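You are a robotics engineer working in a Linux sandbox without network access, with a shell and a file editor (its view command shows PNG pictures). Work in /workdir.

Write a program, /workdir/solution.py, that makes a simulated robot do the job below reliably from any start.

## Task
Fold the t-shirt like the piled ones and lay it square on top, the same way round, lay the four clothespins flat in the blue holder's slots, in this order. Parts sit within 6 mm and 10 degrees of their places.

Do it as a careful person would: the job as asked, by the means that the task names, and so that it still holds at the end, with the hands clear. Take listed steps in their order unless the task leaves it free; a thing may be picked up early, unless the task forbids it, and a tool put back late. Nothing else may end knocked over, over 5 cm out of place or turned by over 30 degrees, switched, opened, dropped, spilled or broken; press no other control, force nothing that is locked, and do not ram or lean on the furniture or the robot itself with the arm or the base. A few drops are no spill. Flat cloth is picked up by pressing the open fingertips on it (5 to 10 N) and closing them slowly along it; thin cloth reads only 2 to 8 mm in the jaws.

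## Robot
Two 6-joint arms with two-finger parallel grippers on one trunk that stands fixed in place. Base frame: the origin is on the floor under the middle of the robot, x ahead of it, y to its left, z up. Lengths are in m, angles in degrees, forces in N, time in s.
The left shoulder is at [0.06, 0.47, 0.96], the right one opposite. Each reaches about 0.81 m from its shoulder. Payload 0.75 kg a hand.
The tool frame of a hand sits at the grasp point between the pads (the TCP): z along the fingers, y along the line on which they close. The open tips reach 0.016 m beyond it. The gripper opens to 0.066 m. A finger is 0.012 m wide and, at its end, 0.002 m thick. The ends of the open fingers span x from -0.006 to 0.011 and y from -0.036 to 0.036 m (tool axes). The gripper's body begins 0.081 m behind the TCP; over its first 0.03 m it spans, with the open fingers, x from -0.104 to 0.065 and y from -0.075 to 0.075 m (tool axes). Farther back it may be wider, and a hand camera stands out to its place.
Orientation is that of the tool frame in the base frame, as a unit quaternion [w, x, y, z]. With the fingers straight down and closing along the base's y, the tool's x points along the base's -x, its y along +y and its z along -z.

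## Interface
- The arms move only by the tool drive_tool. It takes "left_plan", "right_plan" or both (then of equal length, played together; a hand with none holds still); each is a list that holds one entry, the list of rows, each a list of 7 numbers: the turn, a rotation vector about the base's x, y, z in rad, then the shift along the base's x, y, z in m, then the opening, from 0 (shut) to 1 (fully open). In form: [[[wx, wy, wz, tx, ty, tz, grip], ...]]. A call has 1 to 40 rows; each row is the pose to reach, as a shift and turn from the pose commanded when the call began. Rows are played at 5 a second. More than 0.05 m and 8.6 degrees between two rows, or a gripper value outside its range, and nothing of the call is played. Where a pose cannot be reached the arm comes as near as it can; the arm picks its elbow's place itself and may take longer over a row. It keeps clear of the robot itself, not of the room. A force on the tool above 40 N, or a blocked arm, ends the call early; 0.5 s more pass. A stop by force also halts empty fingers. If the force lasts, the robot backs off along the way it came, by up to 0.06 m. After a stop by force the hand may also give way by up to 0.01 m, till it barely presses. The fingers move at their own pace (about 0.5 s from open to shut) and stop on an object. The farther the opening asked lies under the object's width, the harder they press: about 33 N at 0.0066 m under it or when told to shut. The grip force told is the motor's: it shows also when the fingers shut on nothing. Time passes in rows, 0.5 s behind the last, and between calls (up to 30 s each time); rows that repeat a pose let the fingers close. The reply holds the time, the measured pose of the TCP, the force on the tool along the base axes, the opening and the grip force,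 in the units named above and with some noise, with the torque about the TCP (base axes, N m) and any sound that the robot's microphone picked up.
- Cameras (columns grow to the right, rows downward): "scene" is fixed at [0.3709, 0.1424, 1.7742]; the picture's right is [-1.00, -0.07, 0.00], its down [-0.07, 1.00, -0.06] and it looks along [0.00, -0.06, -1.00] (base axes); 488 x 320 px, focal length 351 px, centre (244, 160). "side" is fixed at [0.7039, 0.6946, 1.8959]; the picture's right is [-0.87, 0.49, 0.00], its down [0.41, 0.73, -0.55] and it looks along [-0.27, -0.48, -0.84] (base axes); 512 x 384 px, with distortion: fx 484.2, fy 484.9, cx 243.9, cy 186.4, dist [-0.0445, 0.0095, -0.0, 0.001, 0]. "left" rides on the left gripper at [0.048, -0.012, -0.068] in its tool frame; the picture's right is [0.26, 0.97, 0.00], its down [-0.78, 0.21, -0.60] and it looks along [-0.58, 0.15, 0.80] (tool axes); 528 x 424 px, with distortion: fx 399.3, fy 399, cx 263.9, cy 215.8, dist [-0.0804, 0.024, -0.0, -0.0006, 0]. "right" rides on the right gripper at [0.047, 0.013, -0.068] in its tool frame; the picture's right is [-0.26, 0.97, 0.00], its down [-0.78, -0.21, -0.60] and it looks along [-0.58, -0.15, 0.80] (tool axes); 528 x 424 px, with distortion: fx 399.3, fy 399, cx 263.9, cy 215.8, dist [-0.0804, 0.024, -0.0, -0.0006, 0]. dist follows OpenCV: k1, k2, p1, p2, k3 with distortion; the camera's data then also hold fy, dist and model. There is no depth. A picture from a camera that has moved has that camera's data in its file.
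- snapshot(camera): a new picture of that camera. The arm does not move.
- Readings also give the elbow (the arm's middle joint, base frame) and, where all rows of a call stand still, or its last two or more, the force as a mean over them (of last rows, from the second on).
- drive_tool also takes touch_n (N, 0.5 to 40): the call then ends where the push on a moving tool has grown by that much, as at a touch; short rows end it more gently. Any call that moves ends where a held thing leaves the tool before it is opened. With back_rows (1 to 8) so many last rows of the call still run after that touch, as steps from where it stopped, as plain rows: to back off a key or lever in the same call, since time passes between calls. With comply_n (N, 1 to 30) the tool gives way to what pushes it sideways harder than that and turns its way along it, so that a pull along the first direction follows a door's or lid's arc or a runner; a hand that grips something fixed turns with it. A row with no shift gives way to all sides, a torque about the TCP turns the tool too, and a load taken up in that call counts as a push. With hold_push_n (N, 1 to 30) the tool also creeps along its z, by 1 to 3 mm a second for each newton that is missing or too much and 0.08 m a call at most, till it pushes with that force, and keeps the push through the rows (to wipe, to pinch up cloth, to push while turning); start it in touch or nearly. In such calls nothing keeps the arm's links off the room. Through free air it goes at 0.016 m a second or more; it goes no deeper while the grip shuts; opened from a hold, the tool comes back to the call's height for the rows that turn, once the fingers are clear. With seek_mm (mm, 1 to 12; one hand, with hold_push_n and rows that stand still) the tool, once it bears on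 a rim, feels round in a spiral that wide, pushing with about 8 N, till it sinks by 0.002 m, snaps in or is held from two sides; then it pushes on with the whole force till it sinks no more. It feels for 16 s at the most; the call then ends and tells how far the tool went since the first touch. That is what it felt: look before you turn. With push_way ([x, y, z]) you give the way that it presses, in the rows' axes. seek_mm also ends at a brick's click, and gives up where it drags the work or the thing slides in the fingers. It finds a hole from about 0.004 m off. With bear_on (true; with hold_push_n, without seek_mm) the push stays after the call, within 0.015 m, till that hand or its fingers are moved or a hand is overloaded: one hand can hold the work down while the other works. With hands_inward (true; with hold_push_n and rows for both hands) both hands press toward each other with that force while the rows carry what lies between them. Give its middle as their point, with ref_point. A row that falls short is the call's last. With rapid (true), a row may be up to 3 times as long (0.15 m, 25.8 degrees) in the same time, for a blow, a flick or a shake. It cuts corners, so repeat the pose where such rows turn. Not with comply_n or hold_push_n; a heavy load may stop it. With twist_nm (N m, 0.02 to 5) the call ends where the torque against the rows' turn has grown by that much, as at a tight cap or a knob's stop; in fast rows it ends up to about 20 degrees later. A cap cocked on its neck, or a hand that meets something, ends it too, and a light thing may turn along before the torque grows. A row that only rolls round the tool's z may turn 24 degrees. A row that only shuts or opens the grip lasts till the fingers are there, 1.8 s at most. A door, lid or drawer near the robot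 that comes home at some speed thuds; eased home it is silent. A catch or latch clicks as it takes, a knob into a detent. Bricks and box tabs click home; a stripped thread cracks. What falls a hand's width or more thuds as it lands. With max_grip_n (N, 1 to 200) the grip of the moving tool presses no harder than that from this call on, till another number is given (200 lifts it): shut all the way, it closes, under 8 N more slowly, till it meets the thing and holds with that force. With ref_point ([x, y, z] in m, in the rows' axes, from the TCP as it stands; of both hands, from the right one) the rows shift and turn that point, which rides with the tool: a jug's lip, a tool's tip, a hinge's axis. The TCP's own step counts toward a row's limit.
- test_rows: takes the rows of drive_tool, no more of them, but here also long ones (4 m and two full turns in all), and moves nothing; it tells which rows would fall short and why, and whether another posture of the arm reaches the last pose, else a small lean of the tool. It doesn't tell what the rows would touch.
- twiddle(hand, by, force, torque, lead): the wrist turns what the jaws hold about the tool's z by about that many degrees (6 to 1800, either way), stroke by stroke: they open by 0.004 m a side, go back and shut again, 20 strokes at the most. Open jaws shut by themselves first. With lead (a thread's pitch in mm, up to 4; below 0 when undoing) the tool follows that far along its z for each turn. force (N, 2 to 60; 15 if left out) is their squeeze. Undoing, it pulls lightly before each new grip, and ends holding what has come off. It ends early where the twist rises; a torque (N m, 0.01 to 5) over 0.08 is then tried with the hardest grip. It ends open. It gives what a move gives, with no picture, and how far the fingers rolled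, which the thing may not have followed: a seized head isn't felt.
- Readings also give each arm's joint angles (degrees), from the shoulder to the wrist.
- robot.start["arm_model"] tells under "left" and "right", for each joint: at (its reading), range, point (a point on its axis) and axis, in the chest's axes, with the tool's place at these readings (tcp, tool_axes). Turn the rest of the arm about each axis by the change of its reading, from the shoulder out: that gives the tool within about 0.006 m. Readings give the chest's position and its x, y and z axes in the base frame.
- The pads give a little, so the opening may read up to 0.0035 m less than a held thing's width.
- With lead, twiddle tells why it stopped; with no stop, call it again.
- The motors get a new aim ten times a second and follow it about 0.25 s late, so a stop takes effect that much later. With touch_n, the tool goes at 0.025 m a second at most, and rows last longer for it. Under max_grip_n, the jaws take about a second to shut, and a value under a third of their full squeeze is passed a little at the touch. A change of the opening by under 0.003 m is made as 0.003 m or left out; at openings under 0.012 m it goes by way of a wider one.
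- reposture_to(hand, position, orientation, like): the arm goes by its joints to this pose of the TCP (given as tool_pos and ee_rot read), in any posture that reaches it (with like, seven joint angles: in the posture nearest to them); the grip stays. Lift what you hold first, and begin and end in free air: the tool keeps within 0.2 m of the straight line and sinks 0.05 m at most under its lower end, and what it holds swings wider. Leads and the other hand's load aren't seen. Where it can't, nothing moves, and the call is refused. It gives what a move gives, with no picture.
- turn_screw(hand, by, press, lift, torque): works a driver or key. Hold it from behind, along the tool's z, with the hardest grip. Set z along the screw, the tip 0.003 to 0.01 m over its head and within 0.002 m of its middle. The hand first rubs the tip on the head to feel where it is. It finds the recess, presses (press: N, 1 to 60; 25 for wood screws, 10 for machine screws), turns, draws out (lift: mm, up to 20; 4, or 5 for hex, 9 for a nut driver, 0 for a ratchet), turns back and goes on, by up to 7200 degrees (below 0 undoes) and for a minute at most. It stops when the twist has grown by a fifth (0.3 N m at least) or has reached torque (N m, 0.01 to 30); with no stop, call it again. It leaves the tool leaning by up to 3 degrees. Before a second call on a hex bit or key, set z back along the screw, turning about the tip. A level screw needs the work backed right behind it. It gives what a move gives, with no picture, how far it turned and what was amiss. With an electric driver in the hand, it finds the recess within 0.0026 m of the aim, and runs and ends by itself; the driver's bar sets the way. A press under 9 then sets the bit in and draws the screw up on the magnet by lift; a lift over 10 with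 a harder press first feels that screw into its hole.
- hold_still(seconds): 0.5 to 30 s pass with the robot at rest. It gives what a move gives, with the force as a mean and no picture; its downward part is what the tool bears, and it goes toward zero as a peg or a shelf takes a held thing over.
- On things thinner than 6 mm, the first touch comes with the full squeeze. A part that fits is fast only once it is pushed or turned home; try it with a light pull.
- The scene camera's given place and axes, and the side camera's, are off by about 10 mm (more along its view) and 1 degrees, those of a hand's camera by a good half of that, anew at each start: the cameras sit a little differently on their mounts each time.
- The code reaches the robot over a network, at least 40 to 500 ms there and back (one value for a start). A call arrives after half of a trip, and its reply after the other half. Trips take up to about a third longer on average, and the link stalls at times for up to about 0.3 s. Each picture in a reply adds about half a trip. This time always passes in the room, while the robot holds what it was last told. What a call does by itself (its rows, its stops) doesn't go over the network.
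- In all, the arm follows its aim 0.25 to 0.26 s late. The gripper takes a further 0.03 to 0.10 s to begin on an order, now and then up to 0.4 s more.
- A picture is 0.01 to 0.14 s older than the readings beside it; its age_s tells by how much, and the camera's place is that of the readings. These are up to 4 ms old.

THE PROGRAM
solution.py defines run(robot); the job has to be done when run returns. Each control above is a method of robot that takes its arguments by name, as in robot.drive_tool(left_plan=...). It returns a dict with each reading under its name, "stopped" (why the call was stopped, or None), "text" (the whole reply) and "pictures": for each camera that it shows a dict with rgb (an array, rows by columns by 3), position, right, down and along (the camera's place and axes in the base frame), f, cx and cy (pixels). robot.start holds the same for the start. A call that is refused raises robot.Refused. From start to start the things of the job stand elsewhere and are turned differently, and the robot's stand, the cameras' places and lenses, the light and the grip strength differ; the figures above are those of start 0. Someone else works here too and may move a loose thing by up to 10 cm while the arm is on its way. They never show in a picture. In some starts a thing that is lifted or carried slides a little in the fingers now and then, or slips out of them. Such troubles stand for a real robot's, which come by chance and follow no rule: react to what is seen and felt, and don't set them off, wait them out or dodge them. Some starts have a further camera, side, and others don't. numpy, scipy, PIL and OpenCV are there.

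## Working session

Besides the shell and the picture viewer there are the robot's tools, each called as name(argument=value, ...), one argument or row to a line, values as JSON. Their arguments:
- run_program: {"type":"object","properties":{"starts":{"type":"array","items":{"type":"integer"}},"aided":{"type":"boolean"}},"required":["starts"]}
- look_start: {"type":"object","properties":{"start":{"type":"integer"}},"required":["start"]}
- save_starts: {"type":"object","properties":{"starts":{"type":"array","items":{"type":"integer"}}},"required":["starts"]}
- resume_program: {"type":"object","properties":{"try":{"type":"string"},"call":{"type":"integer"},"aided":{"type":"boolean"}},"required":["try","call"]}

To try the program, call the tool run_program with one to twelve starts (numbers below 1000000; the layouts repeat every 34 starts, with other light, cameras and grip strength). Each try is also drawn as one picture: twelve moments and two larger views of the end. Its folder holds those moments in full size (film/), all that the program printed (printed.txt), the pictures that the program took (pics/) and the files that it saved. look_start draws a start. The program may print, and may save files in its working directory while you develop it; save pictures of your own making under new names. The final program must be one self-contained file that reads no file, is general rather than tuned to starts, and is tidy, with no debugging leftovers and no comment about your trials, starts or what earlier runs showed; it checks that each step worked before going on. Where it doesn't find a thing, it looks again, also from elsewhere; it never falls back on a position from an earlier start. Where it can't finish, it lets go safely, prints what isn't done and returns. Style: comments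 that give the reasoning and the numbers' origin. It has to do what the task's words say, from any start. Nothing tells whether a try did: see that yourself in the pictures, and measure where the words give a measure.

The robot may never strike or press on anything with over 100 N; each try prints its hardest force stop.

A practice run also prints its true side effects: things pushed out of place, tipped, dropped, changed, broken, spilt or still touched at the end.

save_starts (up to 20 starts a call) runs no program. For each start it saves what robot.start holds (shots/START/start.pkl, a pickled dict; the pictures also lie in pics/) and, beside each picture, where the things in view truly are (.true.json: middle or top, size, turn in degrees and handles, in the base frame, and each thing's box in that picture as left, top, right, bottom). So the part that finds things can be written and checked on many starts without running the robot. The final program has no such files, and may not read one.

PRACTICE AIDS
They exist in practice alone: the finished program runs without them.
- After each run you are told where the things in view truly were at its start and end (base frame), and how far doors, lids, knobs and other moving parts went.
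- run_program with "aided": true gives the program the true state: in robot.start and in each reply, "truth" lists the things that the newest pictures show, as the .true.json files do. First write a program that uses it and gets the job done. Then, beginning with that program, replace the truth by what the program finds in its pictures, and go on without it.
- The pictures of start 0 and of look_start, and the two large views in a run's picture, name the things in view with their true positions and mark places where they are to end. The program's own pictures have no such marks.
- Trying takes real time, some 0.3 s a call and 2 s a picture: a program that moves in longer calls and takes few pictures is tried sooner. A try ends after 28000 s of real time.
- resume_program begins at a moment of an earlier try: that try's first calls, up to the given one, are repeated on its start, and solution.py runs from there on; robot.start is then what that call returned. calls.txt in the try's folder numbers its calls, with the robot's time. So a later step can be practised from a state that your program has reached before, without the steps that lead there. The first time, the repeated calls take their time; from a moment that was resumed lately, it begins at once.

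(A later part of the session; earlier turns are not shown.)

```bash
cd /workdir; cat dev/f3_arm.py dev/f4_calib.py
```

```text
# ---------------------------------------------------------------- arms

# Both arms, from robot.start["arm_model"]: the shoulder turns and pitches, the elbow
# pitches, the wrist rolls, pitches and rolls. The rolls of the left arm are mirrored.
SHOULDER = {"left": np.array([0.06, 0.47, 0.96]), "right": np.array([0.06, -0.47, 0.96])}
MIRROR = {"left": -1.0, "right": 1.0}
UPPER_ARM, FOREARM, HAND = np.array([0.06, 0.0, 0.3]), 0.3, 0.2
SHOULDER_STOP, ROLL_STOP = np.radians([70, 175])
# By test_rows, the gripper's body (0.09 behind the fingertips) meets the trunk if its middle comes nearer than this x.
TRUNK = 0.24


def forward(side, q):
    """Fingertip and tool axes at six joint angles."""
    m = MIRROR[side]
    upper = about_z(m * q[0]) @ about_y(q[1])
    fore = upper @ about_y(q[2])
    R = fore @ about_z(m * q[3]) @ about_y(q[4]) @ about_z(m * q[5])
    return SHOULDER[side] + upper @ UPPER_ARM + fore[:, 2] * FOREARM + R @ (TIP + HAND * UP), R


def inverse(side, tip, R, near):
    """Joint angles for a pose, with the elbow up and the wrist's two rolls close to those of `near`."""
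    m = MIRROR[side]
    wrist = tip - R @ (TIP + HAND * UP) - SHOULDER[side]
    swing, out = np.arctan2(wrist[1], wrist[0]), np.hypot(wrist[0], wrist[1])
    a, b, crook = np.linalg.norm(UPPER_ARM), FOREARM, np.arctan2(UPPER_ARM[0], UPPER_ARM[2])
    bend = np.arccos(np.clip((wrist @ wrist - a * a - b * b) / (2 * a * b), -1, 1))
    pitch = np.arctan2(out, wrist[2]) - np.arctan2(b * np.sin(bend), a + b * np.cos(bend)) - crook
    W = (about_z(swing) @ about_y(pitch + bend + crook) @ about_z(m * near[3])).T @ R
    # With the wrist straight to within a few degrees the pose says nothing of the forearm's roll: it stays.
    x, y = W[:2, 2]
    roll = np.arctan2(2 * x * y, x * x - y * y + max(0.06 ** 2 - x * x - y * y, 0)) / 2
    W = about_z(roll).T @ W
    nod = np.arctan2(W[0, 2], W[2, 2])
    W = about_y(nod).T @ W
    last = near[5] + wrap(m * np.arctan2(W[1, 0], W[0, 0]) - near[5], 2 * np.pi)
    return np.array([m * swing, pitch, bend + crook, near[3] + m * roll, nod, last])


# Friction makes each joint stop short of its command by about this much, in the way it last moved.
DEAD_BAND = np.radians([0.35, 0.58, 0.42, 0.22, 0.22, 0.35])
ROW_STEP, ROW_TURN = 0.036, 6.5        # leaves room under drive_tool's 0.05 m and 8.6 degrees for the above


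class Arm:
    """One arm, moved in true fingertip poses: its joints' errors and friction are allowed for."""

    def __init__(self, robot, side, reading):
        self.robot, self.side = robot, side
        self.reading = reading         # the newest readings, shared by both arms
        self.grip = float(np.clip(self.gap / FULL_GAP, 0, 1))
        self.offsets = np.zeros(6)     # true minus read joint angles
        self.shift = np.zeros(3)       # true minus told place of the shoulder
        self.slack = np.zeros(6)       # how far each joint's command is ahead of the joint
        self.mount = None              # the hand camera's place and axes in the tool frame, once calibrated

    @property
    def gap(self):
        return self.reading[self.side + "_finger_gap"]

    @property
    def force(self):
        return np.array(self.reading[self.side + "_contact_force"])

    def read_pose(self):
        w, x, y, z = self.reading[self.side + "_ee_rot"]
        R = Rotation.from_quat([x, y, z, w]).as_matrix()
        return np.array(self.reading[self.side + "_tool_pos"]) + R @ TIP, R

    @property
    def joints(self):
        told = np.radians(self.reading[self.side + "_joint angles"])[[0, 1, 3, 4, 5, 6]]
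        return inverse(self.side, *self.read_pose(), told)      # finer than the told angles

    def pose_at(self, q):
        """The true pose at read joint angles."""
        tip, R = forward(self.side, q + self.offsets)
        return tip + self.shift, R

    def joints_at(self, tip, R, near):
        return inverse(self.side, tip - self.shift, R, near + self.offsets) - self.offsets

    @property
    def tip(self):
        return self.pose_at(self.joints)[0]

    @property
    def axes(self):
        return self.pose_at(self.joints)[1]

    def away(self, point):
        """The heading from the shoulder to a point."""
        return heading_of(point - SHOULDER[self.side])

    def distance(self, point):
        return apart(point, SHOULDER[self.side])

    def easy_yaw(self, point, yaw):
        """Of `yaw` and its opposite, the one that keeps the last joint far from its stops."""
        return self.away(point) + wrap(yaw - self.away(point), 180)

    def spare(self, tip, R):
        """How far a pose is from the arm's limits: the full stretch, low down the shoulder's stop, and the trunk."""
        wrist = tip - R @ (TIP + HAND * UP) - SHOULDER[self.side] - self.shift
        out, height = np.hypot(wrist[..., 0], wrist[..., 1]), wrist[..., 2]
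        elbow = about_y(SHOULDER_STOP + self.offsets[1]) @ UPPER_ARM
        low = elbow[0] + np.sqrt(np.maximum(FOREARM ** 2 - (height - elbow[2]) ** 2, 0)) - 0.004 - out
        high = np.linalg.norm(UPPER_ARM) + FOREARM - 0.008 - np.hypot(out, height)
        return np.minimum(np.where(height < 0.09, low, high), tip[..., 0] - 0.09 * R[0, 2] - TRUNK)

    def first_reachable(self, poses, margin=0.015):
        """The first of some poses with this much to spare, else the one with the most."""
        return max(poses, key=lambda pose: min(self.spare(*pose), margin))

    def reaching(self, tip, R):
        """This pose, its fingers swung as little as it takes toward the slant that reaches farthest out, or in."""
        farthest = tipped(64, self.away(tip) if tip[0] > TRUNK + 0.06 or self.distance(tip) > 0.58 else 180) @ -UP
        axis = np.cross(R[:, 2], farthest)
        swing = axis / max(np.linalg.norm(axis), 1e-9) * np.arctan2(np.linalg.norm(axis), R[:, 2] @ farthest)
        return self.first_reachable([(tip, turn(swing * share) @ R) for share in np.linspace(0, 1, 65)], 0.012)

    def rows_for(self, poses, grips):
        """drive_tool's rows for true poses; the joint commands and slack that they end on; where each joint last turned."""
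        q, slack, rows = self.joints, self.slack, []
        tip0, R0 = forward(self.side, q + slack)
        last, last_R, turned_at = tip0 - R0 @ TIP, R0, q
        for pose, opening in zip(poses, grips):
            goal = self.joints_at(*pose, q)
            ahead = np.where(abs(goal - q) > np.radians(0.04), np.sign(goal - q) * DEAD_BAND, slack)
            turned_at = np.where(ahead * slack <= 0, q, turned_at)
            q, slack = goal, ahead
            tip, R = forward(self.side, q + slack)
            # Where friction or a joint's stop asks for more than one row may do, later rows catch up.
            step, swing = tip - R @ TIP - last, rotvec(R @ last_R.T)
            last = last + step * min(1, 0.048 / max(np.linalg.norm(step), 1e-9))
            last_R = turn(swing * min(1, np.radians(8.3) / max(np.linalg.norm(swing), 1e-9))) @ last_R
            rows.append([*rotvec(last_R @ R0.T), *(last - tip0 + R0 @ TIP), opening])
        return rows, (q + slack, slack, turned_at)

    def note_slack(self, command, slack, turned_at):
        """A joint that has clearly moved on trails by its whole dead band; any other by what is left over."""
        moving = (self.joints - turned_at) * np.sign(slack) > np.radians(0.3)
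        self.slack = np.where(moving, slack, np.clip(command - self.joints, -DEAD_BAND, DEAD_BAND))

    def send(self, rows, **options):
        return play({self: rows}, **options)

    def move(self, way, grip=None, pace=1.0, **options):
        return move({self: way}, grip, pace, **options)

    def set_gap(self, gap, **options):
        """Open or shut the jaws where they are. A call may end early as cloth shifts in them, so it is repeated."""
        for _ in range(3):
            if self.send([[0] * 6 + [min(gap / FULL_GAP, 1)]] * 2, **options):
                break

    def lower(self, tip, R, heights):
        """Down to these heights over a pose, a call each: every step takes out the last one's error
        without a joint having to turn back."""
        for height in heights:
            self.move([(tip + UP * height, R)])

    def travel(self, tip, R, grip=None):
        """Through free air by the joints, which keeps the wrist's rolls off their stops, and not lower than need be."""
        # Of the wrist's two postures, the one that nods forward leads on to far and high poses without a half turn.
        postures = [self.joints_at(tip, R, np.radians([0, 0, 0, roll, 0, 0])) for roll in (0, 50, -50)]
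        start, goal = self.joints, max(postures, key=lambda q: q[4] > 0 and abs(q[5]) < ROLL_STOP)
        way, floor = [], min(self.tip[2], tip[2])
        for share in np.linspace(0, 1, int(np.degrees(abs(goal - start)).max() / 12) + 2)[1:]:
            point, axes = self.pose_at(start + (goal - start) * share)
            way.append((np.r_[point[:2], max(point[2], floor)], axes))
        return self.move(way, grip)

    def rise(self, height):
        """Straight up to at least this height over the table."""
        tip = np.r_[self.tip[:2], TABLE + height]
        if tip[2] > self.tip[2] + 0.005:
            self.move([self.reaching(tip, self.axes)])

    def park(self):
        """Out of the other arm's way and of the cameras' view."""
        self.rise(0.14)
        self.travel(SHOULDER[self.side] + [0.26, -0.02 * MIRROR[self.side], 0.06], tool_axes(0), 1.0)

    def look(self):
        """A new picture from the hand camera, placed where the camera truly is."""
        self.reading.update(self.robot.snapshot(camera=self.side))
        picture = Picture(self.reading["pictures"][self.side])
        tip, R = self.read_pose()
        picture.side, picture.joints, picture.gap = self.side, self.joints, self.gap
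        picture.given_mount = R.T @ (picture.place - tip) + TIP, R.T @ picture.axes
        if self.mount:
            picture.place, picture.axes = self.camera_at(picture.joints)
            picture.hidden = finger_mask(picture, self.mount, self.gap)
        return picture

    def camera_at(self, q):
        tip, R = self.pose_at(q)
        return tip + R @ (self.mount[0] - TIP), R @ self.mount[1]

    def view(self, spot, distance, yaw, lean=-15, grip=1.0):
        """A picture that shows a spot from this distance, in the part that the open fingers leave free.

        The spot lies 25 degrees off the fingers' way, so a lean of -25 looks straight down.
        """
        camera = self.mount[0] - TIP if self.mount else np.array([0.045, 0.012 * MIRROR[self.side], -0.084])
        sight = camera + ([0.006, 0, 0] - camera) * distance / 0.093       # between the fingertips, just short of them
        choice = [tipped(more, self.away(spot)) @ tool_axes(yaw, lean) for more in sorted(range(-30, 61, 2), key=abs)]
        self.travel(*self.first_reachable([(spot - R @ sight, R) for R in choice], 0.02), grip)
        return self.look()


def play(plans, **options):
    """Play each arm's rows of turn, shift and opening together. True if they ran to their end."""
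    lead = next(iter(plans))
    lead.reading.update(lead.robot.drive_tool(
        **{arm.side + "_plan": [np.array(rows, float).tolist()] for arm, rows in plans.items()}, **options))
    for arm, rows in plans.items():
        arm.grip = float(rows[-1][6])
        if lead.reading["stopped"]:
            arm.slack = np.zeros(6)    # a stop sets the command to where the tool got
    return not lead.reading["stopped"]


def move(ways, grip=None, pace=1.0, **options):
    """Take arms through poses (tip, axes) in step and in straight lines; the opening goes evenly to `grip`."""
    poses = {arm: [(arm.tip, arm.axes)] for arm in ways}
    for goals in zip(*ways.values()):
        legs = [(arm, *poses[arm][-1], *goal) for arm, goal in zip(ways, goals)]
        n = 1
        for _, tip0, R0, tip, R in legs:
            swing = np.linalg.norm(rotvec(R @ R0.T))
            rows = max((np.linalg.norm(tip - tip0) + TIP[2] * swing) / ROW_STEP, np.degrees(swing) / ROW_TURN)
            n = max(n, int(rows / pace) + 1)
        for arm, tip0, R0, tip, R in legs:
            poses[arm] += [(tip0 + (tip - tip0) * k / n, blend(R0, R, k / n)) for k in range(1, n + 1)]
    count = len(next(iter(poses.values())))
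    grips = {arm: np.linspace(arm.grip, arm.grip if grip is None else grip, count) for arm in ways}
    for first in range(1, count, 40):
        plans = {arm: arm.rows_for(poses[arm][first:first + 40], grips[arm][first:]) for arm in ways}
        if not play({arm: rows for arm, (rows, _) in plans.items()}, **options):
            return False
        for arm, (_, end) in plans.items():
            arm.note_slack(*end)
    return True
# ---------------------------------------------------------------- the flat shirt, and calibration on it

# Half the outline of the flat shirt as (u from the hem, v from its middle line), measured in the
# hand camera's pictures: hem corner, armpit, the cuff's two ends, shoulder, collar, nape.
SHIRT = mirrored([(0.0, 0.166), (0.265, 0.166), (0.250, 0.204), (0.342, 0.261), (0.3995, 0.163),
                  (0.438, 0.067), (0.449, 0.054), (0.436, 0.026), (0.434, 0.0)])
RIM = 0.003                            # height of the flat shirt's rim

# What is expected of each unknown: six joint offsets, the hand camera's turn about the fingertips,
# and the fingertip's error at HOME. The readings are good to a few millimetres there, whatever the offsets.
ARM_DOUBT = np.r_[np.radians([0.8, 0.6, 0.7, 2.5, 2.5, 2.5, 0.4, 0.4, 0.05]), 0.0025, 0.0015, 0.0025]
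HOME = inverse("right", np.array([0.48, -0.42, 0.78]), DOWN, np.zeros(6))


def calibrate(arms, pictures, shirt):
    """Fit the arms' errors, and the shirt's place, to hand pictures of the flat shirt.

    The offsets, a few degrees at the wrist, hardly change during a job, so one fit serves all of it.
    Returns the shirt's frame and each picture's median miss.
    """
    mounts = {arm: max((fit_mount(p, *p.given_mount, p.gap) for p in pictures if p.side == arm.side),
                       key=lambda fitted: fitted[2]) for arm in arms}
    by_side = {arm.side: arm for arm in arms}
    for p in pictures:
        p.hidden = finger_mask(p, mounts[by_side[p.side]], p.gap)
    rims = [p.rays(thinned(p.rim("cloth"), 80)) for p in pictures]

    def misses(x):
        """Sets the arms' errors. For each picture, how far its rim then lies off the outline, as an angle."""
        for arm, own in zip(arms, x[3:].reshape(len(arms), -1)):
            arm.offsets, tilt = own[:6], turn(own[6:9])
            arm.shift = own[9:] + forward(arm.side, HOME)[0] - forward(arm.side, HOME + arm.offsets)[0]
            arm.mount = TIP + tilt @ (mounts[arm][0] - TIP), tilt @ mounts[arm][1]
        frame, found = shirt.shifted(x[0], x[1], np.degrees(x[2])), []
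        for p, rays in zip(pictures, rims):
            place, axes = by_side[p.side].camera_at(p.joints)
            points = meet_plane(place, rays @ axes.T, TABLE + RIM)
            found.append(signed_distance(frame.local(points), SHIRT) / np.linalg.norm(points - place, axis=1))
        return found

    doubt = np.concatenate([[0.05, 0.05, 0.1]] + [ARM_DOUBT] * len(arms))
    x = robust_fit(lambda x: np.concatenate(misses(x)), doubt, (0.1, 0.05, 0.025, 0.012, 0.008))
    return shirt.shifted(x[0], x[1], np.degrees(x[2])), [np.median(abs(miss)) for miss in misses(x) if len(miss)]
```

```bash
cd /workdir; cat dev/f5_find.py dev/f6_survey.py dev/f9_run.py
```

```text
# ---------------------------------------------------------------- finding things

# Lengths and widths, measured in the hand camera's pictures. A pin's and a slot's u runs along
# them, the holder's across its slots, and the pile's toward the collars.
PIN, PIN_TOP = box(0.084, 0.016), 0.016
HOLDER, HOLDER_TOP = box(0.132, 0.106), 0.013
SLOT_PITCH, SLOT_FLOOR = 0.032, 0.006       # a slot leaves a pin 3 mm of play on every side
PILE = mirrored([(-0.112, 0.0), (-0.109, 0.06), (-0.102, 0.082), (-0.09, 0.088), (0.0, 0.0915), (0.088, 0.09),
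                 (0.099, 0.065), (0.109, 0.048), (0.098, 0.02), (0.096, 0.0)])
PILE_TOP, PILE_RIM = 0.042, 0.03       # its height, and that of the upper shirt's rounded edge
WORKSPACE, WORKSPACE_HALF = Frame(0.5, 0.1, 0), 0.65       # a square that holds all the table within reach


def match_shape(inside, outside, area, step, polygon, band, yaws):
    """How well a shape fits at each cell of a map round the frame `area`, and at each yaw.

    The score is the mean of `inside` within the shape plus that of `outside` in a band round it.
    Returns a function that gives the best frame and its score, and then strikes that place out.
    """
    plain = Frame(0, 0, 0)
    cells = plain.grid(np.linalg.norm(polygon, axis=1).max() + band + step, step)
    scores = []
    for yaw in yaws:
        off = signed_distance(Frame(0, 0, yaw).local(cells.reshape(-1, 3)), polygon).reshape(len(cells), -1)
        parts = (inside, off <= 0), (outside, (off > band / 3) & (off <= band))
        scores.append(sum(cv2.filter2D(image, -1, (part / part.sum()).astype(np.float32),
                                       borderType=cv2.BORDER_CONSTANT) for image, part in parts))
    best, which = np.max(scores, 0), np.argmax(scores, 0)
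    places = area.grid(len(best) // 2 * step, step)

    def next_best():
        cell = np.unravel_index(best.argmax(), best.shape)
        frame, score = frame_at(places[cell], area.yaw + yaws[which[cell]]), float(best[cell])
        best[(abs(frame.local(places)) < abs(polygon).max(0) * 1.5).all(-1)] = -1
        return frame, score

    return next_best


def evidence(pictures, kind, points):
    """A map that is 1 where the pictures show a kind of thing, -1 on bare table and 0 where neither is seen."""
    maps = [p.sample(p.kinds[kind] * 1.0 - (p.kinds["table"] & ~p.kinds[kind]), points) for p in pictures]
    return np.sum(maps, 0) / np.maximum(np.sum(np.abs(maps), 0), 1)


def fit_outline(pictures, kind, frame, polygon, heights, gate=0.025, reach=1.0, stretch=(0.0, 0.0)):
    """Move a frame till an upright prism in it has the outline that the pictures show within `reach` of it.

    `stretch` is the share by which the prism's length and width may differ. The frame that is returned
    has the fitted `outline`, and as `support` the length of it that is seen to fit to 4 mm.
    """
    rim = np.concatenate([[p.on_plane(p.rim(kind), TABLE + h) for h in heights] for p in pictures], 1)
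    rim = rim[:, np.linalg.norm(frame.local(rim[0]), axis=1) < reach]

    def moved(x):
        fitted = frame.shifted(x[0], x[1], np.degrees(x[2]))
        fitted.outline = polygon * (1 + x[3:])
        return fitted

    def misses(fitted, rim):
        return np.min([signed_distance(fitted.local(level), fitted.outline) for level in rim], 0)

    rim = rim[:, abs(misses(moved(np.zeros(5)), rim)) < gate]
    used = rim[:, thinned(np.arange(rim.shape[1]), 250)]
    doubt = np.r_[gate, gate, 0.15, np.maximum(stretch, 1e-4)]
    fitted = moved(robust_fit(lambda x: misses(moved(x), used), doubt, (gate * 0.6, gate * 0.25, 0.003)))
    fitting = rim[0, abs(misses(fitted, rim)) < 0.004]
    fitted.support = len(np.unique((fitting // 0.005), axis=0)) * 0.004    # a line runs about 4 mm through a 5 mm cell
    return fitted


def locate(pictures, kind, polygon, height, yaws, least, step=0.006, ignored=None):
    """The frame where a shape fits the pictures best, or None if its score is under `least`.

    A shape in full view scores 2. `ignored` is the frame of a flat shirt that is left out of the search.
    """
    points = WORKSPACE.grid(WORKSPACE_HALF, step, height)
    seen = evidence(pictures, kind, points)
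    if ignored:
        seen[signed_distance(ignored.local(points.reshape(-1, 3)), SHIRT).reshape(seen.shape) < 0.02] = -1
    frame, score = match_shape(seen, -seen, WORKSPACE, step, polygon, 5 * step, yaws)()
    return frame if score > least else None


def find_shirt(pictures):
    """The flat shirt's frame, at the middle of its hem and pointing to its collar, or None."""
    middle = np.array([0.22, 0.0])
    if frame := locate(pictures, "cloth", SHIRT - middle, RIM, range(-45, 46, 5), 0.8, 0.008):
        return fit_outline(pictures, "cloth", frame, SHIRT - middle, [RIM]).shifted(*-middle)


def find_pile(pictures, shirt):
    """The pile's rough frame, which may be the wrong way round, or None."""
    return locate(pictures, "cloth", PILE, PILE_RIM, range(-90, 90, 5), 1.45, ignored=shirt)


def find_holder(pictures):
    """The holder's frame, or None."""
    if frame := locate(pictures, "holder", HOLDER, 0.008, range(-90, 90, 6), 1.1, 0.004):
        return fit_outline(pictures, "holder", frame, HOLDER, [0.001, HOLDER_TOP])


def slots_of(holder):
    return [holder.shifted(SLOT_PITCH * k, 0, 90) for k in (-1.5, -0.5, 0.5, 1.5)]


def measure_pin(picture, pin, height):
    """The middle and axis of the wood round a frame, or None unless that has a pin's size."""
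    step, length = 0.0005, np.ptp(PIN[:, 0])
    for _ in range(4):
        wood = picture.sample(picture.kinds["wood"], pin.grid(0.065, step, height + PIN_TOP / 2)) > 0.5
        line = np.linspace(-0.065, 0.065, len(wood))
        wood[:, abs(line) > 0.0155] = False
        rows = np.flatnonzero(wood.any(1))
        rows = max(np.split(rows, np.flatnonzero(np.diff(rows) * step > 0.004) + 1), key=len)
        if wood[rows].sum() * step ** 2 < 0.0006:              # half of what a pin covers
            return None
        # Seen at a slant, an end's top or foot stands out beyond its place at half height.
        ends = line[rows[[0, -1]]]
        slant = abs(ends - pin.local(picture.place)[0]) / (picture.place[2] - TABLE - height)
        ends = ends + slant * [PIN_TOP / 2, -PIN_TOP / 2]
        if ends[1] - ends[0] > length + 0.008:                 # a neighbour touches one end: go by the other
            ends = ends[0] + [0, length] if -ends[0] < ends[1] else ends[1] - [length, 0]
            rows = rows[(line[rows] > ends[0] + 0.004) & (line[rows] < ends[1] - 0.004)]
        low, high = line[wood[rows].argmax(1)], -line[wood[rows, ::-1].argmax(1)]
        # Medians over each half are not misled by the end of a neighbour.
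        back, front = (np.median(half) for half in np.array_split((low + high) / 2, 2))
        pin = pin.shifted(ends.mean(), (back + front) / 2, np.degrees(np.arctan2(front - back, length / 2)))
    straight = np.percentile(abs(low + high) / 2, 65) < 0.0025
    whole = abs(line[rows[[0, -1]]]).max() < 0.055 and len(rows) * step > length - 0.012
    return pin if straight and whole and 0.01 < np.median(high - low) < 0.029 else None


def find_pins(picture, near, half, height=0.0):
    """Frames of the pins that show whole within `half` of a point, lying `height` above the table."""
    area, kinds = frame_at(near, 0), picture.kinds
    wood, clear = (picture.sample(mask, area.grid(half, 0.002, height + PIN_TOP / 2))
                   for mask in (kinds["wood"], grown(kinds["table"] | kinds["holder"], 5) & ~kinds["wood"]))
    next_best, pins = match_shape(wood, clear, area, 0.002, PIN, 0.014, range(-90, 90, 6)), []
    while (match := next_best())[1] > 1.25:
        pin = measure_pin(picture, match[0], height)
        if pin and not nearest(pins, pin.origin, 0.018):
            pins.append(pin)
    return pins
# ---------------------------------------------------------------- the survey

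# Views of the flat shirt as (u, v, distance, yaw, lean). They differ widely in the wrist's three
# angles, which is what tells the joints' offsets apart.
SHIRT_VIEWS = {
    "left": [(0.2, 0, 0.42, -15, -10), (0.25, 0.1, 0.3, -60, 0), (0.1, -0.05, 0.3, -90, -20),
             (0.3, -0.17, 0.25, -20, 20), (0.28, 0.1, 0.3, 60, 0), (0.02, 0.12, 0.2, 80, -10)],
    "right": [(0.2, -0.1, 0.45, 45, 10), (0.3, -0.2, 0.3, 40, 25), (0.2, -0.1, 0.45, 80, 10),
              (0.05, -0.12, 0.3, 130, 0), (0.02, -0.16, 0.2, 50, 0)]}

# Views that between them cover the table on the shirt's right, as (u, v, yaw).
TABLE_VIEWS = [(0.02, -0.3, 10), (0.3, -0.45, 20), (0.02, -0.48, 0), (0.2, -0.28, 40), (0.25, -0.55, -10),
               (0.05, -0.4, 90), (0.15, -0.55, 90), (0.2, -0.4, -40), (0.1, -0.12, 60), (-0.08, -0.36, 45)]


def survey_shirt(robot, left, right):
    """Find the flat shirt and calibrate both arms on it. Returns its frame."""
    right.park()
    left.park()
    pictures = [Picture(robot.snapshot(camera="scene")["pictures"]["scene"])]
    for spot in ([0.45, 0.3], [0.5, 0.0], [0.65, 0.45], None):
        if shirt := find_shirt(pictures):
            break
        if spot is None:
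            raise Unfinished("no flat shirt found")
        pictures.append(left.view(np.array([*spot, TABLE]), 0.45, -30, 0))
    pictures = []
    for arm in (right, left):
        pictures += [arm.view(shirt(u, v), *how) for u, v, *how in SHIRT_VIEWS[arm.side]]
        arm.park()
    shirt, misses = calibrate([left, right], pictures, shirt)
    if np.median(misses) > 0.008:      # a good fit leaves about 0.002 rad
        raise Unfinished("the shirt's outline does not fit the pictures")
    return shirt


def scan(right, shirt):
    """Look at the table from one place after another. Yields all pictures so far after each."""
    pictures = []
    for u, v, yaw in TABLE_VIEWS:
        right.rise(0.14)
        pictures.append(right.view(shirt(u, v), 0.4, yaw, -8))
        yield pictures


def pins_in(pictures):
    """All pins that the pictures show, each as the newest picture has it, and those of them that are sure.

    What only looks like a pin, such as the shirt's reflection in the floor, shifts from view to view.
    """
    pins = []
    for picture in pictures[::-1]:
        if not hasattr(picture, "pins"):
            picture.pins = find_pins(picture, picture.on_plane([[264, 170]], TABLE)[0], 0.32)
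        pins += [pin for pin in picture.pins if not nearest(pins, pin.origin, 0.018)]
    return pins, [pin for pin in pins if sum(bool(nearest(p.pins, pin.origin, 0.012)) for p in pictures) > 1]


class Scene:
    """Where the things were last seen: the flat shirt, the pile, the holder and the pins outside it."""

    def __init__(self, right, shirt):
        self.right, self.shirt, self.pile = right, shirt, None
        for pictures in scan(right, shirt):
            self.pile = self.pile or find_pile(pictures, shirt)
            self.holder, (self.loose, sure) = find_holder(pictures), pins_in(pictures)
            if self.pile and self.holder and len(sure) >= 4:
                self.loose = sure
                break
        if not self.pile or not self.holder:
            raise Unfinished("the pile or the holder was not found")
        self.measure_pile()
        # Whatever lies between things that stand on the table is table too.
        self.table = footprint((shirt, SHIRT), (self.holder, HOLDER), (self.pile, PILE), *((pin, PIN) for pin in sure))

    def measure_pile(self, rim=PILE_RIM):
        """Fit the pile's frame to two views of it. The edges that face away from the camera show best."""
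        self.right.rise(0.16)
        pictures = [self.right.view(self.pile(-0.04, 0, PILE_TOP), 0.36, self.pile.yaw + yaw, -20) for yaw in (0, 75)]
        self.pile = fit_outline(pictures, "cloth", self.pile, PILE, [rim], gate=0.04)
        return self.pile
# ---------------------------------------------------------------- the job

def stand_clear(arms):
    """Set down what the hands hold, open them and park them."""
    for arm in arms:
        if arm.gap < 0.022 and arm.tip[2] > TABLE + 0.11:
            arm.move([arm.reaching(np.r_[arm.tip[:2], TABLE + 0.09], arm.axes)], touch_n=15)
    for arm in arms:
        arm.set_gap(max(arm.gap, 0.035))
    for arm in arms:
        arm.park()


def run(robot):
    reading = dict(robot.start)
    left, right = arms = Arm(robot, "left", reading), Arm(robot, "right", reading)
    try:
        scene = Scene(right, survey_shirt(robot, left, right))
        folding, pins = Folding(left, right, scene), Pins(left, right, scene)
        pins.clear_away(folding.work_areas())
        right.park()
    except (Unfinished, robot.Refused) as reason:
        print(f"Neither the shirt nor the clothespins are done: {reason}")
        return stand_clear(arms)
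    for step, what in ((folding.fold_and_lay, "The shirt is not folded onto the pile"),
                       (folding.return_pile, "The pile is not back in its place"),
                       (pins.fill_holder, "The clothespins are not done")):
        try:
            step()
        except (Unfinished, robot.Refused) as reason:
            print(f"{what}: {reason}")
        stand_clear(arms)
```

```bash
cd /workdir; sed -n 1,240p dev/f7_cloth.py
```

```text
# ---------------------------------------------------------------- handling cloth

# A kind of pinch: how wide the jaws come down, how far they tilt so that the outer finger is on the
# table when the inner one is on the cloth, how thick the cloth is, and how far the hand moves in as they
# shut, so that the inner finger does not drag the top layer out.
Pinch = namedtuple("Pinch", "gap tilt thickness sweep")
EDGE_PINCH = Pinch(0.028, 6, 0.003, 0.001)         # the flat shirt's two layers
HEM_PINCH = Pinch(0.032, 8, 0.008, 0.005)          # the hem with a side folded onto it
BUNDLE_PINCH = Pinch(FULL_GAP, 14, 0.018, 0.04)    # the shoulders with sleeves and hem folded onto them
OUTSIDE = 0.008                        # the outer finger comes down this far off the cloth
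TRIES = 4

# Where to pinch: a point on an edge, the heading into the cloth, the hand's yaw, the kind of pinch,
# and the hand's lean along the edge.
Grip = namedtuple("Grip", "edge inward yaw kind lean", defaults=[0])


def pressing(force):
    return {"hold_push_n": force, "push_way": [0, 0, -1]}


def holds_cloth(arm):
    """Empty jaws read under 1 mm, two layers 2 mm and the whole bundle about 8 mm."""
    return 0.001 < arm.gap < 0.016


def pinch_pose(arm, grip):
    """The jaws across an edge. For reach they lean along it, which keeps both fingertips down."""
    spot = grip.edge + unit(grip.inward) * (grip.kind.gap / 2 - OUTSIDE)
    along, R = arm.easy_yaw(spot, grip.yaw), tool_axes(grip.yaw, grip.kind.tilt, grip.inward)
    leans = sorted(range(-40, 41), key=lambda lean: abs(lean - grip.lean))
    return arm.first_reachable([(spot, tipped(lean, along) @ R) for lean in leans])


def hover(arm, grip):
    """Come to a place from which the camera sees the edge just ahead of the fingertips."""
    spot, R = pinch_pose(arm, grip)
    arm.rise(0.07)
    arm.travel(spot - R[:, 2] * 0.1 + UP * 0.02, R, grip.kind.gap / FULL_GAP)
    arm.move([(spot - R[:, 2] * 0.07, R)])


def aimed(arm, grip):
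    """A grip moved to where the hovering hand sees the edge. The bundle's edge has no one height to go by."""
    if grip.kind is BUNDLE_PINCH:
        return grip
    seen = arm.look().cloth_edge(grip.edge, grip.inward, max(grip.kind.thickness / 2, RIM))
    return grip if seen is None else grip._replace(edge=seen)


def pinch(grips):
    """From the hover, pinch up the cloth's edge. True if every hand holds it.

    The hands shut together: one alone would drag the cloth from under the other.
    """
    kind = next(iter(grips.values())).kind
    poses = {arm: pinch_pose(arm, aimed(arm, grip)) for arm, grip in grips.items()}
    for height in (kind.thickness + 0.03, kind.thickness + 0.012, kind.thickness / 3 + 0.006):
        move({arm: [(spot + UP * height, R)] for arm, (spot, R) in poses.items()})
    shares, plans = np.array([0, 0, 0, 0.2, 0.4, 0.6, 0.8, 1, 1]), {}     # three rows to find the table, then shut
    for arm, grip in grips.items():
        way = [(arm.tip + unit(grip.inward) * kind.sweep * share, arm.axes) for share in shares]
        plans[arm] = arm.rows_for(way, arm.grip * (1 - shares))[0]
    shut = play(plans, max_grip_n=200, **pressing(6))
    for arm in grips:
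        if not shut or arm.gap > 0.01:
            arm.set_gap(0)
    return all(map(holds_cloth, grips))


def take_hold(grips):
    """Pinch with each arm at its grip. True if all of them hold."""
    for _ in range(TRIES):
        for arm, grip in grips.items():
            hover(arm, grip)
        if pinch(grips):
            return True
        for arm, grip in grips.items():
            arm.set_gap(grip.kind.gap)
    return False


def carry(arms, stations, pace=0.7):
    """Take held cloth through stations, each a list of the arms' poses. False if it slipped out."""
    for _ in range(TRIES):
        move(dict(zip(arms, zip(*stations))), pace=pace)
        if not all(map(holds_cloth, arms)):
            return False
        if all(np.linalg.norm(arm.tip - tip) < 0.006 for arm, (tip, _) in zip(arms, stations[-1])):
            break
        # The call ended early, or the arms sag: go on from the nearest station.
        at = np.argmin([np.linalg.norm(poses[0][0] - arms[0].tip) for poses in stations])
        stations = stations[min(at + 1, len(stations) - 1):]
    return True


def let_go(arms, gap, opening, leaving):
    """Open the jaws to `gap` while the hands shift by half of that along `opening`, so that one finger stays
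    put. Then take the hands through the shifts in `leaving`."""
    move({arm: [arm.reaching(arm.tip + opening * (gap - arm.gap) / 2, arm.axes)] for arm in arms}, gap / FULL_GAP)
    for arm in arms:
        if arm.gap < gap - 0.005:
            arm.set_gap(gap)
    move({arm: [arm.reaching(arm.tip + shift, arm.axes) for shift in leaving] for arm in arms}, pace=0.5)


def slide(arm, stations, thickness, push=4, step=0.024):
    """Press the open fingertips on the cloth at the first frame and take it through the others.

    The fingers grip the cloth better than the table does, so a light push is enough.
    """
    lean = next((lean for lean in range(41)
                 if all(arm.spare(at.origin, tool_axes(at.yaw, lean)) > 0.02 for at in stations)), 40)
    first, R = stations[0], tool_axes(stations[0].yaw, lean)
    arm.rise(0.1)
    arm.travel(first(0, 0, 0.1), R, 1.0)
    arm.lower(first.origin, R, [thickness + 0.03, thickness])
    arm.send([[0] * 6 + [1]] * 6, **pressing(push))
    offset, way = arm.tip - first.origin, []
    for a, b in zip(stations, stations[1:]):
        steps = int(max(apart(a.origin, b.origin) / step, abs(b.yaw - a.yaw) / 6)) + 1
        way += [(a.origin + (b.origin - a.origin) * share + offset, tool_axes(a.yaw + (b.yaw - a.yaw) * share, lean))
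                for share in np.linspace(0, 1, steps + 1)[1:]]
    arm.move(way, **pressing(push))
    arm.rise(0.1)


# ---------------------------------------------------------------- folding the shirt

CREASE = 0.093                         # the side creases lie half the pile's width from the middle line
HALF_WIDTH, NAPE = 0.166, np.array([0.434, 0.0])
CUFF, CUFF_YAW = np.array([0.296, 0.2325]), 32     # the middle of the left cuff's edge, and that edge's heading
HALF_FOLDED = np.array([*SHIRT[SHIRT[:, 1] < CREASE], (0.424, CREASE), (0.0, CREASE)])
STRIP = mirrored([(0.0, 0.092), (0.424, 0.096), (0.438, 0.067), (0.449, 0.054), (0.436, 0.026), (0.434, 0.0)])
APART_LEAN = 35                        # two hands that work side by side lean apart by this much
SHARES = np.linspace(0, 1, 13)[1:]

# The fold across. The hem hangs in a curve, so with the fingertips this high the nape lies this far ahead
# of them. They end short of the nape by what hangs beyond them and a finger's width.
HEM_LIFT, NAPE_AHEAD, HEM_SHORT = 0.245, 0.262, 0.055

# The flip. The fingers hold the bundle this far from its end and to either side of its middle line. The
# layers shift as it bends; with the fingers ending LAY_BACK short of its hanging length, it lies centred.
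BITE, GRIP_V, LAY_BACK = 0.04, 0.07, 0.157
TRIAL, LANDS, GAIN = 10, 0.058, 0.5
LAY_REACH = 0.745                      # from a shoulder to the pile's far corners, with the fingers leaning out
WIPE = (0.025, 0.04, -0.013)
LAY_LOW, LAY_POWER, SPREAD, DEEPER = 0.035, 1.4, 0.009, 0.0


class Folding:
    """The work on the shirt. It lies face down with its collar far; the piled ones lie face up, collars far.

    So its sides and then its hem are folded onto its back, the bundle is turned round on the table, and
    two hands flip it end over end onto the pile. Only the left arm reaches the flat shirt and only the
    right one the pile's far end, so both are slid to where the next step can reach them, and the pile
    is slid back in the end.
    """

    def __init__(self, left, right, scene):
        self.left, self.right, self.scene = left, right, scene
        self.hands, self.sides = [left, right], {left: 1, right: -1}
        self.home, self.pile_top = scene.pile, PILE_TOP
        # The strip's hem stays about where the shirt's is, on the table, but far enough from the trunk for two hands.
        self.near = max(0.335, min(scene.shirt(0, v)[0] for v in (-HALF_WIDTH, HALF_WIDTH)) - 0.01)
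        self.strip_place = Frame(self.near, max(0.155, max(self.home(u, v)[1] for u, v in PILE) + CREASE + 0.02), 0)
        # Turned 13 degrees short of a half turn, the bundle leaves the left wrist room to roll through the flip.
        self.flip_place = self.strip_place.shifted(0.12, 0, 167)

    def fold_and_lay(self):
        self.fold_side(self.scene.shirt, 1)
        shirt = self.bring_in_right_cuff(self.scene.shirt)
        self.fold_side(shirt, -1)
        bundle = self.turn_round(self.fold_hem(*self.bring_in_strip(shirt)))
        self.slide_pile(self.laying_place(), 0.02)
        self.lay_on_pile(bundle)
        self.check_pile()

    def view(self, spot, distance, yaw, lean=-15):
        self.left.rise(0.1)
        return self.left.view(spot, distance, yaw, lean).without(self.scene.pile, PILE, PILE_TOP)

    def measure(self, what, frame, polygon, height, spots, **how):
        """Fit an outline near a frame to views of some spots in it; if that fails, to views from farther off.

        A fifth of the outline has to fit: a sound fit has twice that even where the pile hides a part.
        """
        middle = (polygon.min(0) + polygon.max(0)) / 2
        for distance, turned, gate in ((0.38, -10, 0.08), (0.46, -40, 0.14)):
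            pictures = [self.view(frame(*spot), distance, wrap(frame.yaw, 180) + turned) for spot in spots]
            fitted = fit_outline(pictures, "cloth", frame.shifted(*middle), polygon - middle, [height], gate=gate, **how)
            if fitted.support > 0.4 * np.ptp(polygon, axis=0).sum():
                return fitted, pictures
        raise Unfinished(f"{what} does not have the outline it should have")

    def fold_side(self, shirt, side):
        """Fold a side of the shirt (1: the left one, -1: the right) onto its back: the hem's corner, then the sleeve."""
        left, cuff = self.left, CUFF * [1, side]
        if not self.fold_corner(shirt, side, 0.02, HALF_WIDTH):
            raise Unfinished("a corner of the hem could not be pinched")
        mark(self, "corner", shirt)
        guess = shirt.shifted(-0.02, -side * 0.005)            # the corner draws the sleeve after it
        picture = self.view(guess(*cuff), 0.22, shirt.yaw + side * CUFF_YAW, 0)
        seen = fit_outline([picture], "cloth", guess.shifted(*cuff), SHIRT - cuff, [RIM], gate=0.045, reach=0.085)
        if not take_hold({left: Grip(seen.origin, seen.yaw + side * (CUFF_YAW - 90), seen.yaw + side * CUFF_YAW, EDGE_PINCH)}):
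            raise Unfinished("a cuff could not be pinched")
        # To its mirror image in the crease, less the 0.02 m that are in the jaws; the second sleeve lies on the first.
        end = shirt(cuff[0] + 0.005, side * (2 * CREASE - CUFF[1] + 0.02), 0.022 - 0.004 * side)
        self.lay_over(end, shirt.yaw + side * (90 - CUFF_YAW), side)
        mark(self, "cuff", shirt)
        self.tuck_side(shirt, side)

    def fold_corner(self, shirt, side, u, v):
        """Take the hem's corner from (u, v) to its mirror image in the crease. False if it could not be pinched."""
        if not take_hold({self.left: Grip(shirt(u, side * v), shirt.yaw - side * 90, shirt.yaw, EDGE_PINCH)}):
            return False
        self.lay_over(shirt(0.02, side * (2 * CREASE - HALF_WIDTH + 0.02), 0.02), shirt.yaw + side * 90, side)
        return True

    def lay_over(self, end, pointing, side):
        """Take the held edge over in an arc and let it go, the fingers pointing along the cloth that trails
        from them. The arc is a quarter as high as it is long: a higher one would drag the lower layer."""
        left = self.left
        start, R, R_end = left.tip, left.axes, tool_axes(pointing - side * 90, 45, pointing)
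        way = [(start + (end - start) * (1 - np.cos(a)) / 2 + UP * apart(start, end) / 4 * np.sin(a),
                blend(R, R_end, a / np.pi)) for a in SHARES * np.pi]
        carry([left], [[left.reaching(*pose)] for pose in way], 1.0)       # what slips out, tuck_side finds
        out = unit(pointing) * -0.025
        let_go([left], 0.015, UP * abs(left.axes[2, 1]), [out + UP * 0.009, out * 1.5 + UP * 0.07])

    def tuck_side(self, shirt, side):
        """Look at a folded side, and fold in the hem's corner or the sleeve again if it lies outside the crease."""
        for _ in range(TRIES):
            pictures = [self.view(shirt(u, side * 0.09), 0.36, shirt.yaw) for u in (0.07, 0.3)]
            corner, sleeve = (shirt.local(p.on_plane(p.rim("cloth"), TABLE + 0.006)) * [1, side] for p in pictures)
            corner = corner[(abs(corner[:, 0] - 0.05) < 0.1) & (abs(corner[:, 1] - CREASE - 0.075) < 0.053)]
            sleeve = sleeve[(abs(sleeve[:, 0] - 0.3) < 0.12) & (abs(sleeve[:, 1] - CREASE - 0.115) < 0.07)]
            mark(self, "tuck", (len(corner), len(sleeve)))
            if len(sleeve) > 40:
                u, v = sleeve[sleeve[:, 1].argmax()]
```

```bash
cd /workdir; sed -n 241,460p dev/f7_cloth.py
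```

```text
                if take_hold({self.left: Grip(shirt(u, side * (v - 0.004)), shirt.yaw - side * 90, shirt.yaw, EDGE_PINCH)}):
                    self.lay_over(shirt(u, side * (2 * CREASE - v + 0.02), 0.026), shirt.yaw + side * 90, side)
            elif len(corner) > 20:
                u, v = corner[corner[:, 1].argmax()]
                self.fold_corner(shirt, side, u + 0.008, v - 0.004)
            else:
                return

    def bring_in_right_cuff(self, shirt):
        """Slide the half-folded shirt left till its right cuff is in reach and clear of the pile."""
        def awkward(frame):
            cuff = frame(CUFF[0], -CUFF[1])
            return self.left.distance(cuff) > 0.665 or signed_distance(self.home.local([cuff]), PILE)[0] < 0.07

        shift = next((shift for shift in np.arange(0, 0.16, 0.01) if not awkward(shirt.shifted(0, shift))), 0.16)
        if shift > 0.015:
            slide(self.left, [shirt.shifted(0.22, 0.06 + v, -90) for v in (0, shift)], 0.012)
            shirt = shirt.shifted(0, shift)
        fitted, _ = self.measure("the half-folded shirt", shirt, HALF_FOLDED, RIM, [(0.07, -0.07), (0.28, -0.1)])
        return fitted.shifted(*-(HALF_FOLDED.min(0) + HALF_FOLDED.max(0)) / 2)

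    def strip_ends(self, strip):
        """Frames at the hem and at the nape of the folded strip, which may be bent."""
        whole, pictures = self.measure("the shirt with its sides folded in", strip, STRIP, 0.007, [(0.05, 0), (0.3, 0)])
        strip = whole.shifted(-STRIP[:, 0].max() / 2, 0)
        return [fit_outline(pictures, "cloth", strip.shifted(*end), STRIP - end, [0.007], gate=0.04, reach=0.17,
                            stretch=(0, stretch)) for end, stretch in ((np.zeros(2), 0.15), (NAPE, 0.05))]

    def bring_in_strip(self, strip):
        """Walk the strip to where both hands reach its hem. Returns the frames of its ends.

        Pressed at its middle it would kink. Pressed 0.12 m from an end, it swings about a point
        0.07 m from the other end, with a third of the bending. So its ends are swung in turn.
        """
        place = self.strip_place
        for _ in range(2 * TRIES):
            steps = np.ceil(abs(place.local(strip(0.22, 0))[1]) / 0.12)
            goal = between(strip, place, 1 / max(steps, 1))
            pivot = strip(0.37, 0)
            swung = frame_at(pivot, strip.yaw + wrap(heading_of(pivot - goal(0.1, 0)) - strip.yaw)).shifted(-0.37, 0)
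            slide(self.left, [at.shifted(0.12, 0, -90) for at in (strip, swung)], 0.012, 6)
            slide(self.left, [at.shifted(0.31, 0, -45) for at in (swung, goal)], 0.014, 6)
            hem, nape = self.strip_ends(goal)
            strip = frame_at(hem.origin, heading_of(nape.origin - hem.origin))
            if abs(place.local(strip(0.22, 0))[1]) < 0.025 and apart(hem.origin, place.origin) < 0.03:
                break
        return hem, nape

    def grip_end(self, end, half, kind, spread):
        """Pinch an end of the cloth, `half` to either side of its middle.

        Returns where across it each hand is to carry it: `spread` farther out, which keeps the end taut.
        """
        if not take_hold({arm: Grip(end(0, side * half), end.yaw, end.yaw - side * 90, kind, APART_LEAN)
                          for arm, side in self.sides.items()}):
            raise Unfinished("it could not be pinched with both hands")
        return {arm: end.local(arm.tip)[1] + side * spread for arm, side in self.sides.items()}

    def carry_end(self, held, stations):
        """Take a held end through stations of a frame, a distance along it and a height."""
        poses = [[arm.reaching(frame(u, held[arm], height), tool_axes(frame.yaw - side * 90, APART_LEAN))
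                  for arm, side in self.sides.items()] for frame, u, height in stations]
        if not carry(self.hands, poses):
            raise Unfinished("it slipped out of the fingers")

    def let_down(self, held, ramp):
        """Take hanging cloth to the top of a ramp of stations, let its swing die away, and go down the ramp."""
        self.carry_end(held, ramp[:1])
        self.left.reading.update(self.left.robot.hold_still(seconds=1.5))
        for part in (ramp[1:7], ramp[7:]):
            self.carry_end(held, part)

    def wipe_off(self, frame, gap, length, rise):
        """Let a held end go by stroking on along a frame, which lays the cloth beyond the fingers flat."""
        let_go(self.hands, gap, frame.u, [frame.u * length + UP * rise, frame.u * (length + 0.005) + UP * 0.07])

    def fold_hem(self, hem, nape):
        """Fold the hem up to the collar. Returns about where the bundle then lies."""
        half = -hem.outline[0, 1] - 0.015                      # a finger's width in from the corners
        held = self.grip_end(hem, half, HEM_PINCH, 0.003)
        strip = top = frame_at(hem.origin, heading_of(nape.origin - hem.origin))
        # Lifting the hem draws the collar in, which brings it within the right arm's reach.
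        while top.origin[0] > max(0.29, self.near - 0.06) and self.right.distance(top(0.22, -half)) > 0.72:
            top = top.shifted(-0.005, 0)
        self.carry_end(held, [(between(strip, top, share), 0, 0.012 + (HEM_LIFT - 0.012) * share) for share in SHARES])
        mark(self, "top", top)
        # Between a straight line and a circle's arc, the cloth neither buckles nor drags its lower half.
        ramp = [((NAPE_AHEAD - HEM_SHORT) * share, 0.035 + (HEM_LIFT - 0.035) * (1 - share ** 1.4)) for share in SHARES]
        self.carry_end(held, [(top, *at) for at in ramp[:6]])
        # The collar end swings as it is drawn in. Half way over, each hand sees the opposite shoulder.
        nape = fit_outline([arm.look() for arm in self.hands], "cloth", top.shifted(NAPE_AHEAD, 0), STRIP - NAPE,
                           [0.007], gate=0.05, reach=0.14)
        goal = nape.shifted(-NAPE_AHEAD, 0) if nape.support > 0.12 else top
        self.carry_end(held, [(between(top, goal, min(k / 4, 1)), *at) for k, at in enumerate(ramp[6:], 1)])
        mark(self, "down", goal)
        self.wipe_off(goal, 0.02, 0.03, -0.008)
        self.right.park()
        return goal.shifted(0.16, 0)

    def measure_bundle(self, bundle):
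        spots = [(-0.04 * np.sign(np.cos(np.radians(bundle.yaw))), 0)]
        return self.measure("the folded shirt", bundle, PILE, 0.012, spots, stretch=(0.1, 0.1))[0]

    def turn_round(self, bundle):
        """Turn the bundle on the table till its open end faces the robot. Returns its frame."""
        goal, bundle = self.flip_place, self.measure_bundle(bundle)
        for _ in range(TRIES):
            swing = wrap(goal.yaw - bundle.yaw - 90) + 90
            if abs(swing) < 12 and apart(bundle.origin, goal.origin) < 0.025:
                break
            start = frame_at(bundle.origin, -45 - swing / 2)
            swing *= 1.05                                      # the cloth slips by about this much under the fingers
            way = [start, frame_at(goal.origin, start.yaw + swing)]
            if abs(swing) > 45:        # its corners swing wide: keep them from the table's edge and from the pins
                way[1:1] = [frame_at(goal.origin + [0.02, 0.06, 0], start.yaw + swing * share) for share in (0.05, 0.95)]
            slide(self.left, way, 0.02, 8)
            bundle = self.measure_bundle(goal)
        self.left.park()
        return bundle

    def laying_place(self):
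        """The place nearest the pile's own where both hands reach its far end, clear of the holder and the bundle."""
        home = self.home
        places = home.grid(0.26, 0.01).reshape(-1, 3)
        cost = np.linalg.norm(places - home.origin, axis=1)
        for arm, side in self.sides.items():
            grips = places + home(PILE[:, 0].max() - BITE, side * 0.07) - home.origin
            cost += 10 * np.maximum(np.linalg.norm((grips - SHOULDER[arm.side])[:, :2], axis=1) - LAY_REACH, 0)
        for frame, polygon in ((self.scene.holder, HOLDER), (self.flip_place, PILE)):
            cost += 10 * np.maximum(0.02 - signed_distance(places[:, :2], touching(home, frame, polygon)), 0)
        return frame_at(places[cost.argmin()], home.yaw)

    def measure_pile(self):
        return self.scene.measure_pile(self.pile_top - PILE_TOP + PILE_RIM)

    def slide_pile(self, goal, within):
        """Slide the pile to a place by a press on its top, as near its middle as the arm reaches. True if it is there.

        Pressed hard and drawn slowly, its shirts stay together. It trails the fingers by about 0.01 m.
        """
        right, pile = self.right, self.measure_pile()
        for _ in range(TRIES):
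            if apart(goal.origin, pile.origin) < within:
                break
            ends = pile.origin, goal.origin + unit(heading_of(goal.origin - pile.origin)) * 0.01
            yaw, beyond = right.away(np.mean(ends, 0)), max(*map(right.distance, ends), 0.72) - 0.72
            slide(right, [frame_at(end, yaw).shifted(-beyond, 0) for end in ends], self.pile_top, 20, 0.01)
            self.scene.pile = frame_at(goal.origin, pile.yaw)
            pile = self.measure_pile()
        return apart(goal.origin, pile.origin) < within

    def lay_on_pile(self, bundle):
        """Take the bundle by its shoulders, hang it, and lay it face up on the pile."""
        self.right.park()
        picture = self.view(bundle(0.075, 0), 0.34, wrap(bundle.yaw, 180) - 10)
        nape = fit_outline([picture], "cloth", bundle.shifted(0.1, 0), STRIP - NAPE, [0.007], gate=0.04, reach=0.13,
                           stretch=(0, 0.05))
        shoulders, pile = nape.shifted(0, 0, 180), self.scene.pile
        drop = shoulders.local(bundle(bundle.outline[:, 0].min(), 0))[0] - BITE - DEEPER        # what hangs below the fingers
        mark(self, "length", drop + BITE)
        held = self.grip_end(shoulders.shifted(DEEPER, 0), GRIP_V, BUNDLE_PINCH, SPREAD)
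        run = drop + 0.01

        def ramp(start, floor):
            return [(start, run * share, floor + LAY_LOW + (drop - LAY_LOW) * (1 - share ** LAY_POWER)) for share in [0, *SHARES]]

        # How it hangs depends on what each hand has caught. So it is first let down on the bare table, where that shows.
        trial = shoulders.shifted(0.04, 0)
        self.carry_end(held, [(shoulders, 0.05 + 0.04 * share, 0.025 + 0.235 * share) for share in SHARES])
        self.let_down(held, ramp(trial, 0)[:TRIAL])
        fold = fit_outline([arm.look() for arm in self.hands], "cloth", trial.shifted(LANDS, 0), STRIP, [0.015],
                           gate=0.04, reach=0.11, stretch=(0, 0.05))
        mark(self, "trial", trial)
        ahead, aside = trial.local(fold.origin) - [LANDS, 0] if fold.support > 0.1 else (0, 0)
        touch = pile.shifted(drop - LAY_BACK - GAIN * np.clip(ahead, -0.015, 0.015), 0, np.degrees(aside / 0.15)).shifted(-run, 0)
        self.carry_end(held, ramp(trial, 0)[:TRIAL - 1][::-1] + [(between(trial, touch, share), 0, 0.26) for share in SHARES[2::3]])
        mark(self, "hung", pile)
        self.let_down(held, ramp(touch, PILE_TOP))
        mark(self, "laid", pile)
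        self.wipe_off(pile, *WIPE)
        self.pile_top = PILE_TOP + 0.018
        for arm in self.hands:
            arm.rise(0.16)

    def check_pile(self):
        """Nothing of the laid shirt may show more than 0.025 m outside the pile's outline, at whatever height it lies."""
        pile = self.scene.pile
        self.left.park()
        picture = self.right.view(pile(-0.02, 0, self.pile_top), 0.36, pile.yaw, -22)
        rim = picture.rim("cloth")
        outside = np.min([signed_distance(pile.local(picture.on_plane(rim, TABLE + height)), PILE)
                          for height in (0.01, PILE_TOP, self.pile_top + 0.01)], 0)
        mark(self, "out", np.sort(np.r_[np.zeros(40), outside])[-40])
        if (outside > 0.025).sum() > 40:
            raise Unfinished("a part of it lies beside the pile")

    def return_pile(self):
        """A thing is in its place within 0.05 m; the rest of that is for the measurement."""
        if apart(self.scene.pile.origin, self.home.origin) > 0.03 and not self.slide_pile(self.home, 0.03):
            raise Unfinished("it did not follow the fingers")

    def work_areas(self):
        """Convex polygons that the cloth and the pile will sweep."""
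        strip = [self.strip_place(u, v) for u in (-0.06, 0.46) for v in (-0.125, 0.2)]
        bundle = [self.flip_place(u, v) for u in (-0.12, 0.12) for v in (-0.11, 0.11)]
        way = [frame(u, v) for frame in (self.laying_place(), self.home) for u in (-0.135, 0.11) for v in (-0.1, 0.1)]
        return [hull(strip), hull(bundle), hull(way)]


def touching(pile, frame, polygon):
    """The polygon of places for the pile's middle at which it would touch another thing."""
    return hull([frame(*a) - pile(*b) + pile.origin for a in polygon for b in PILE])
```

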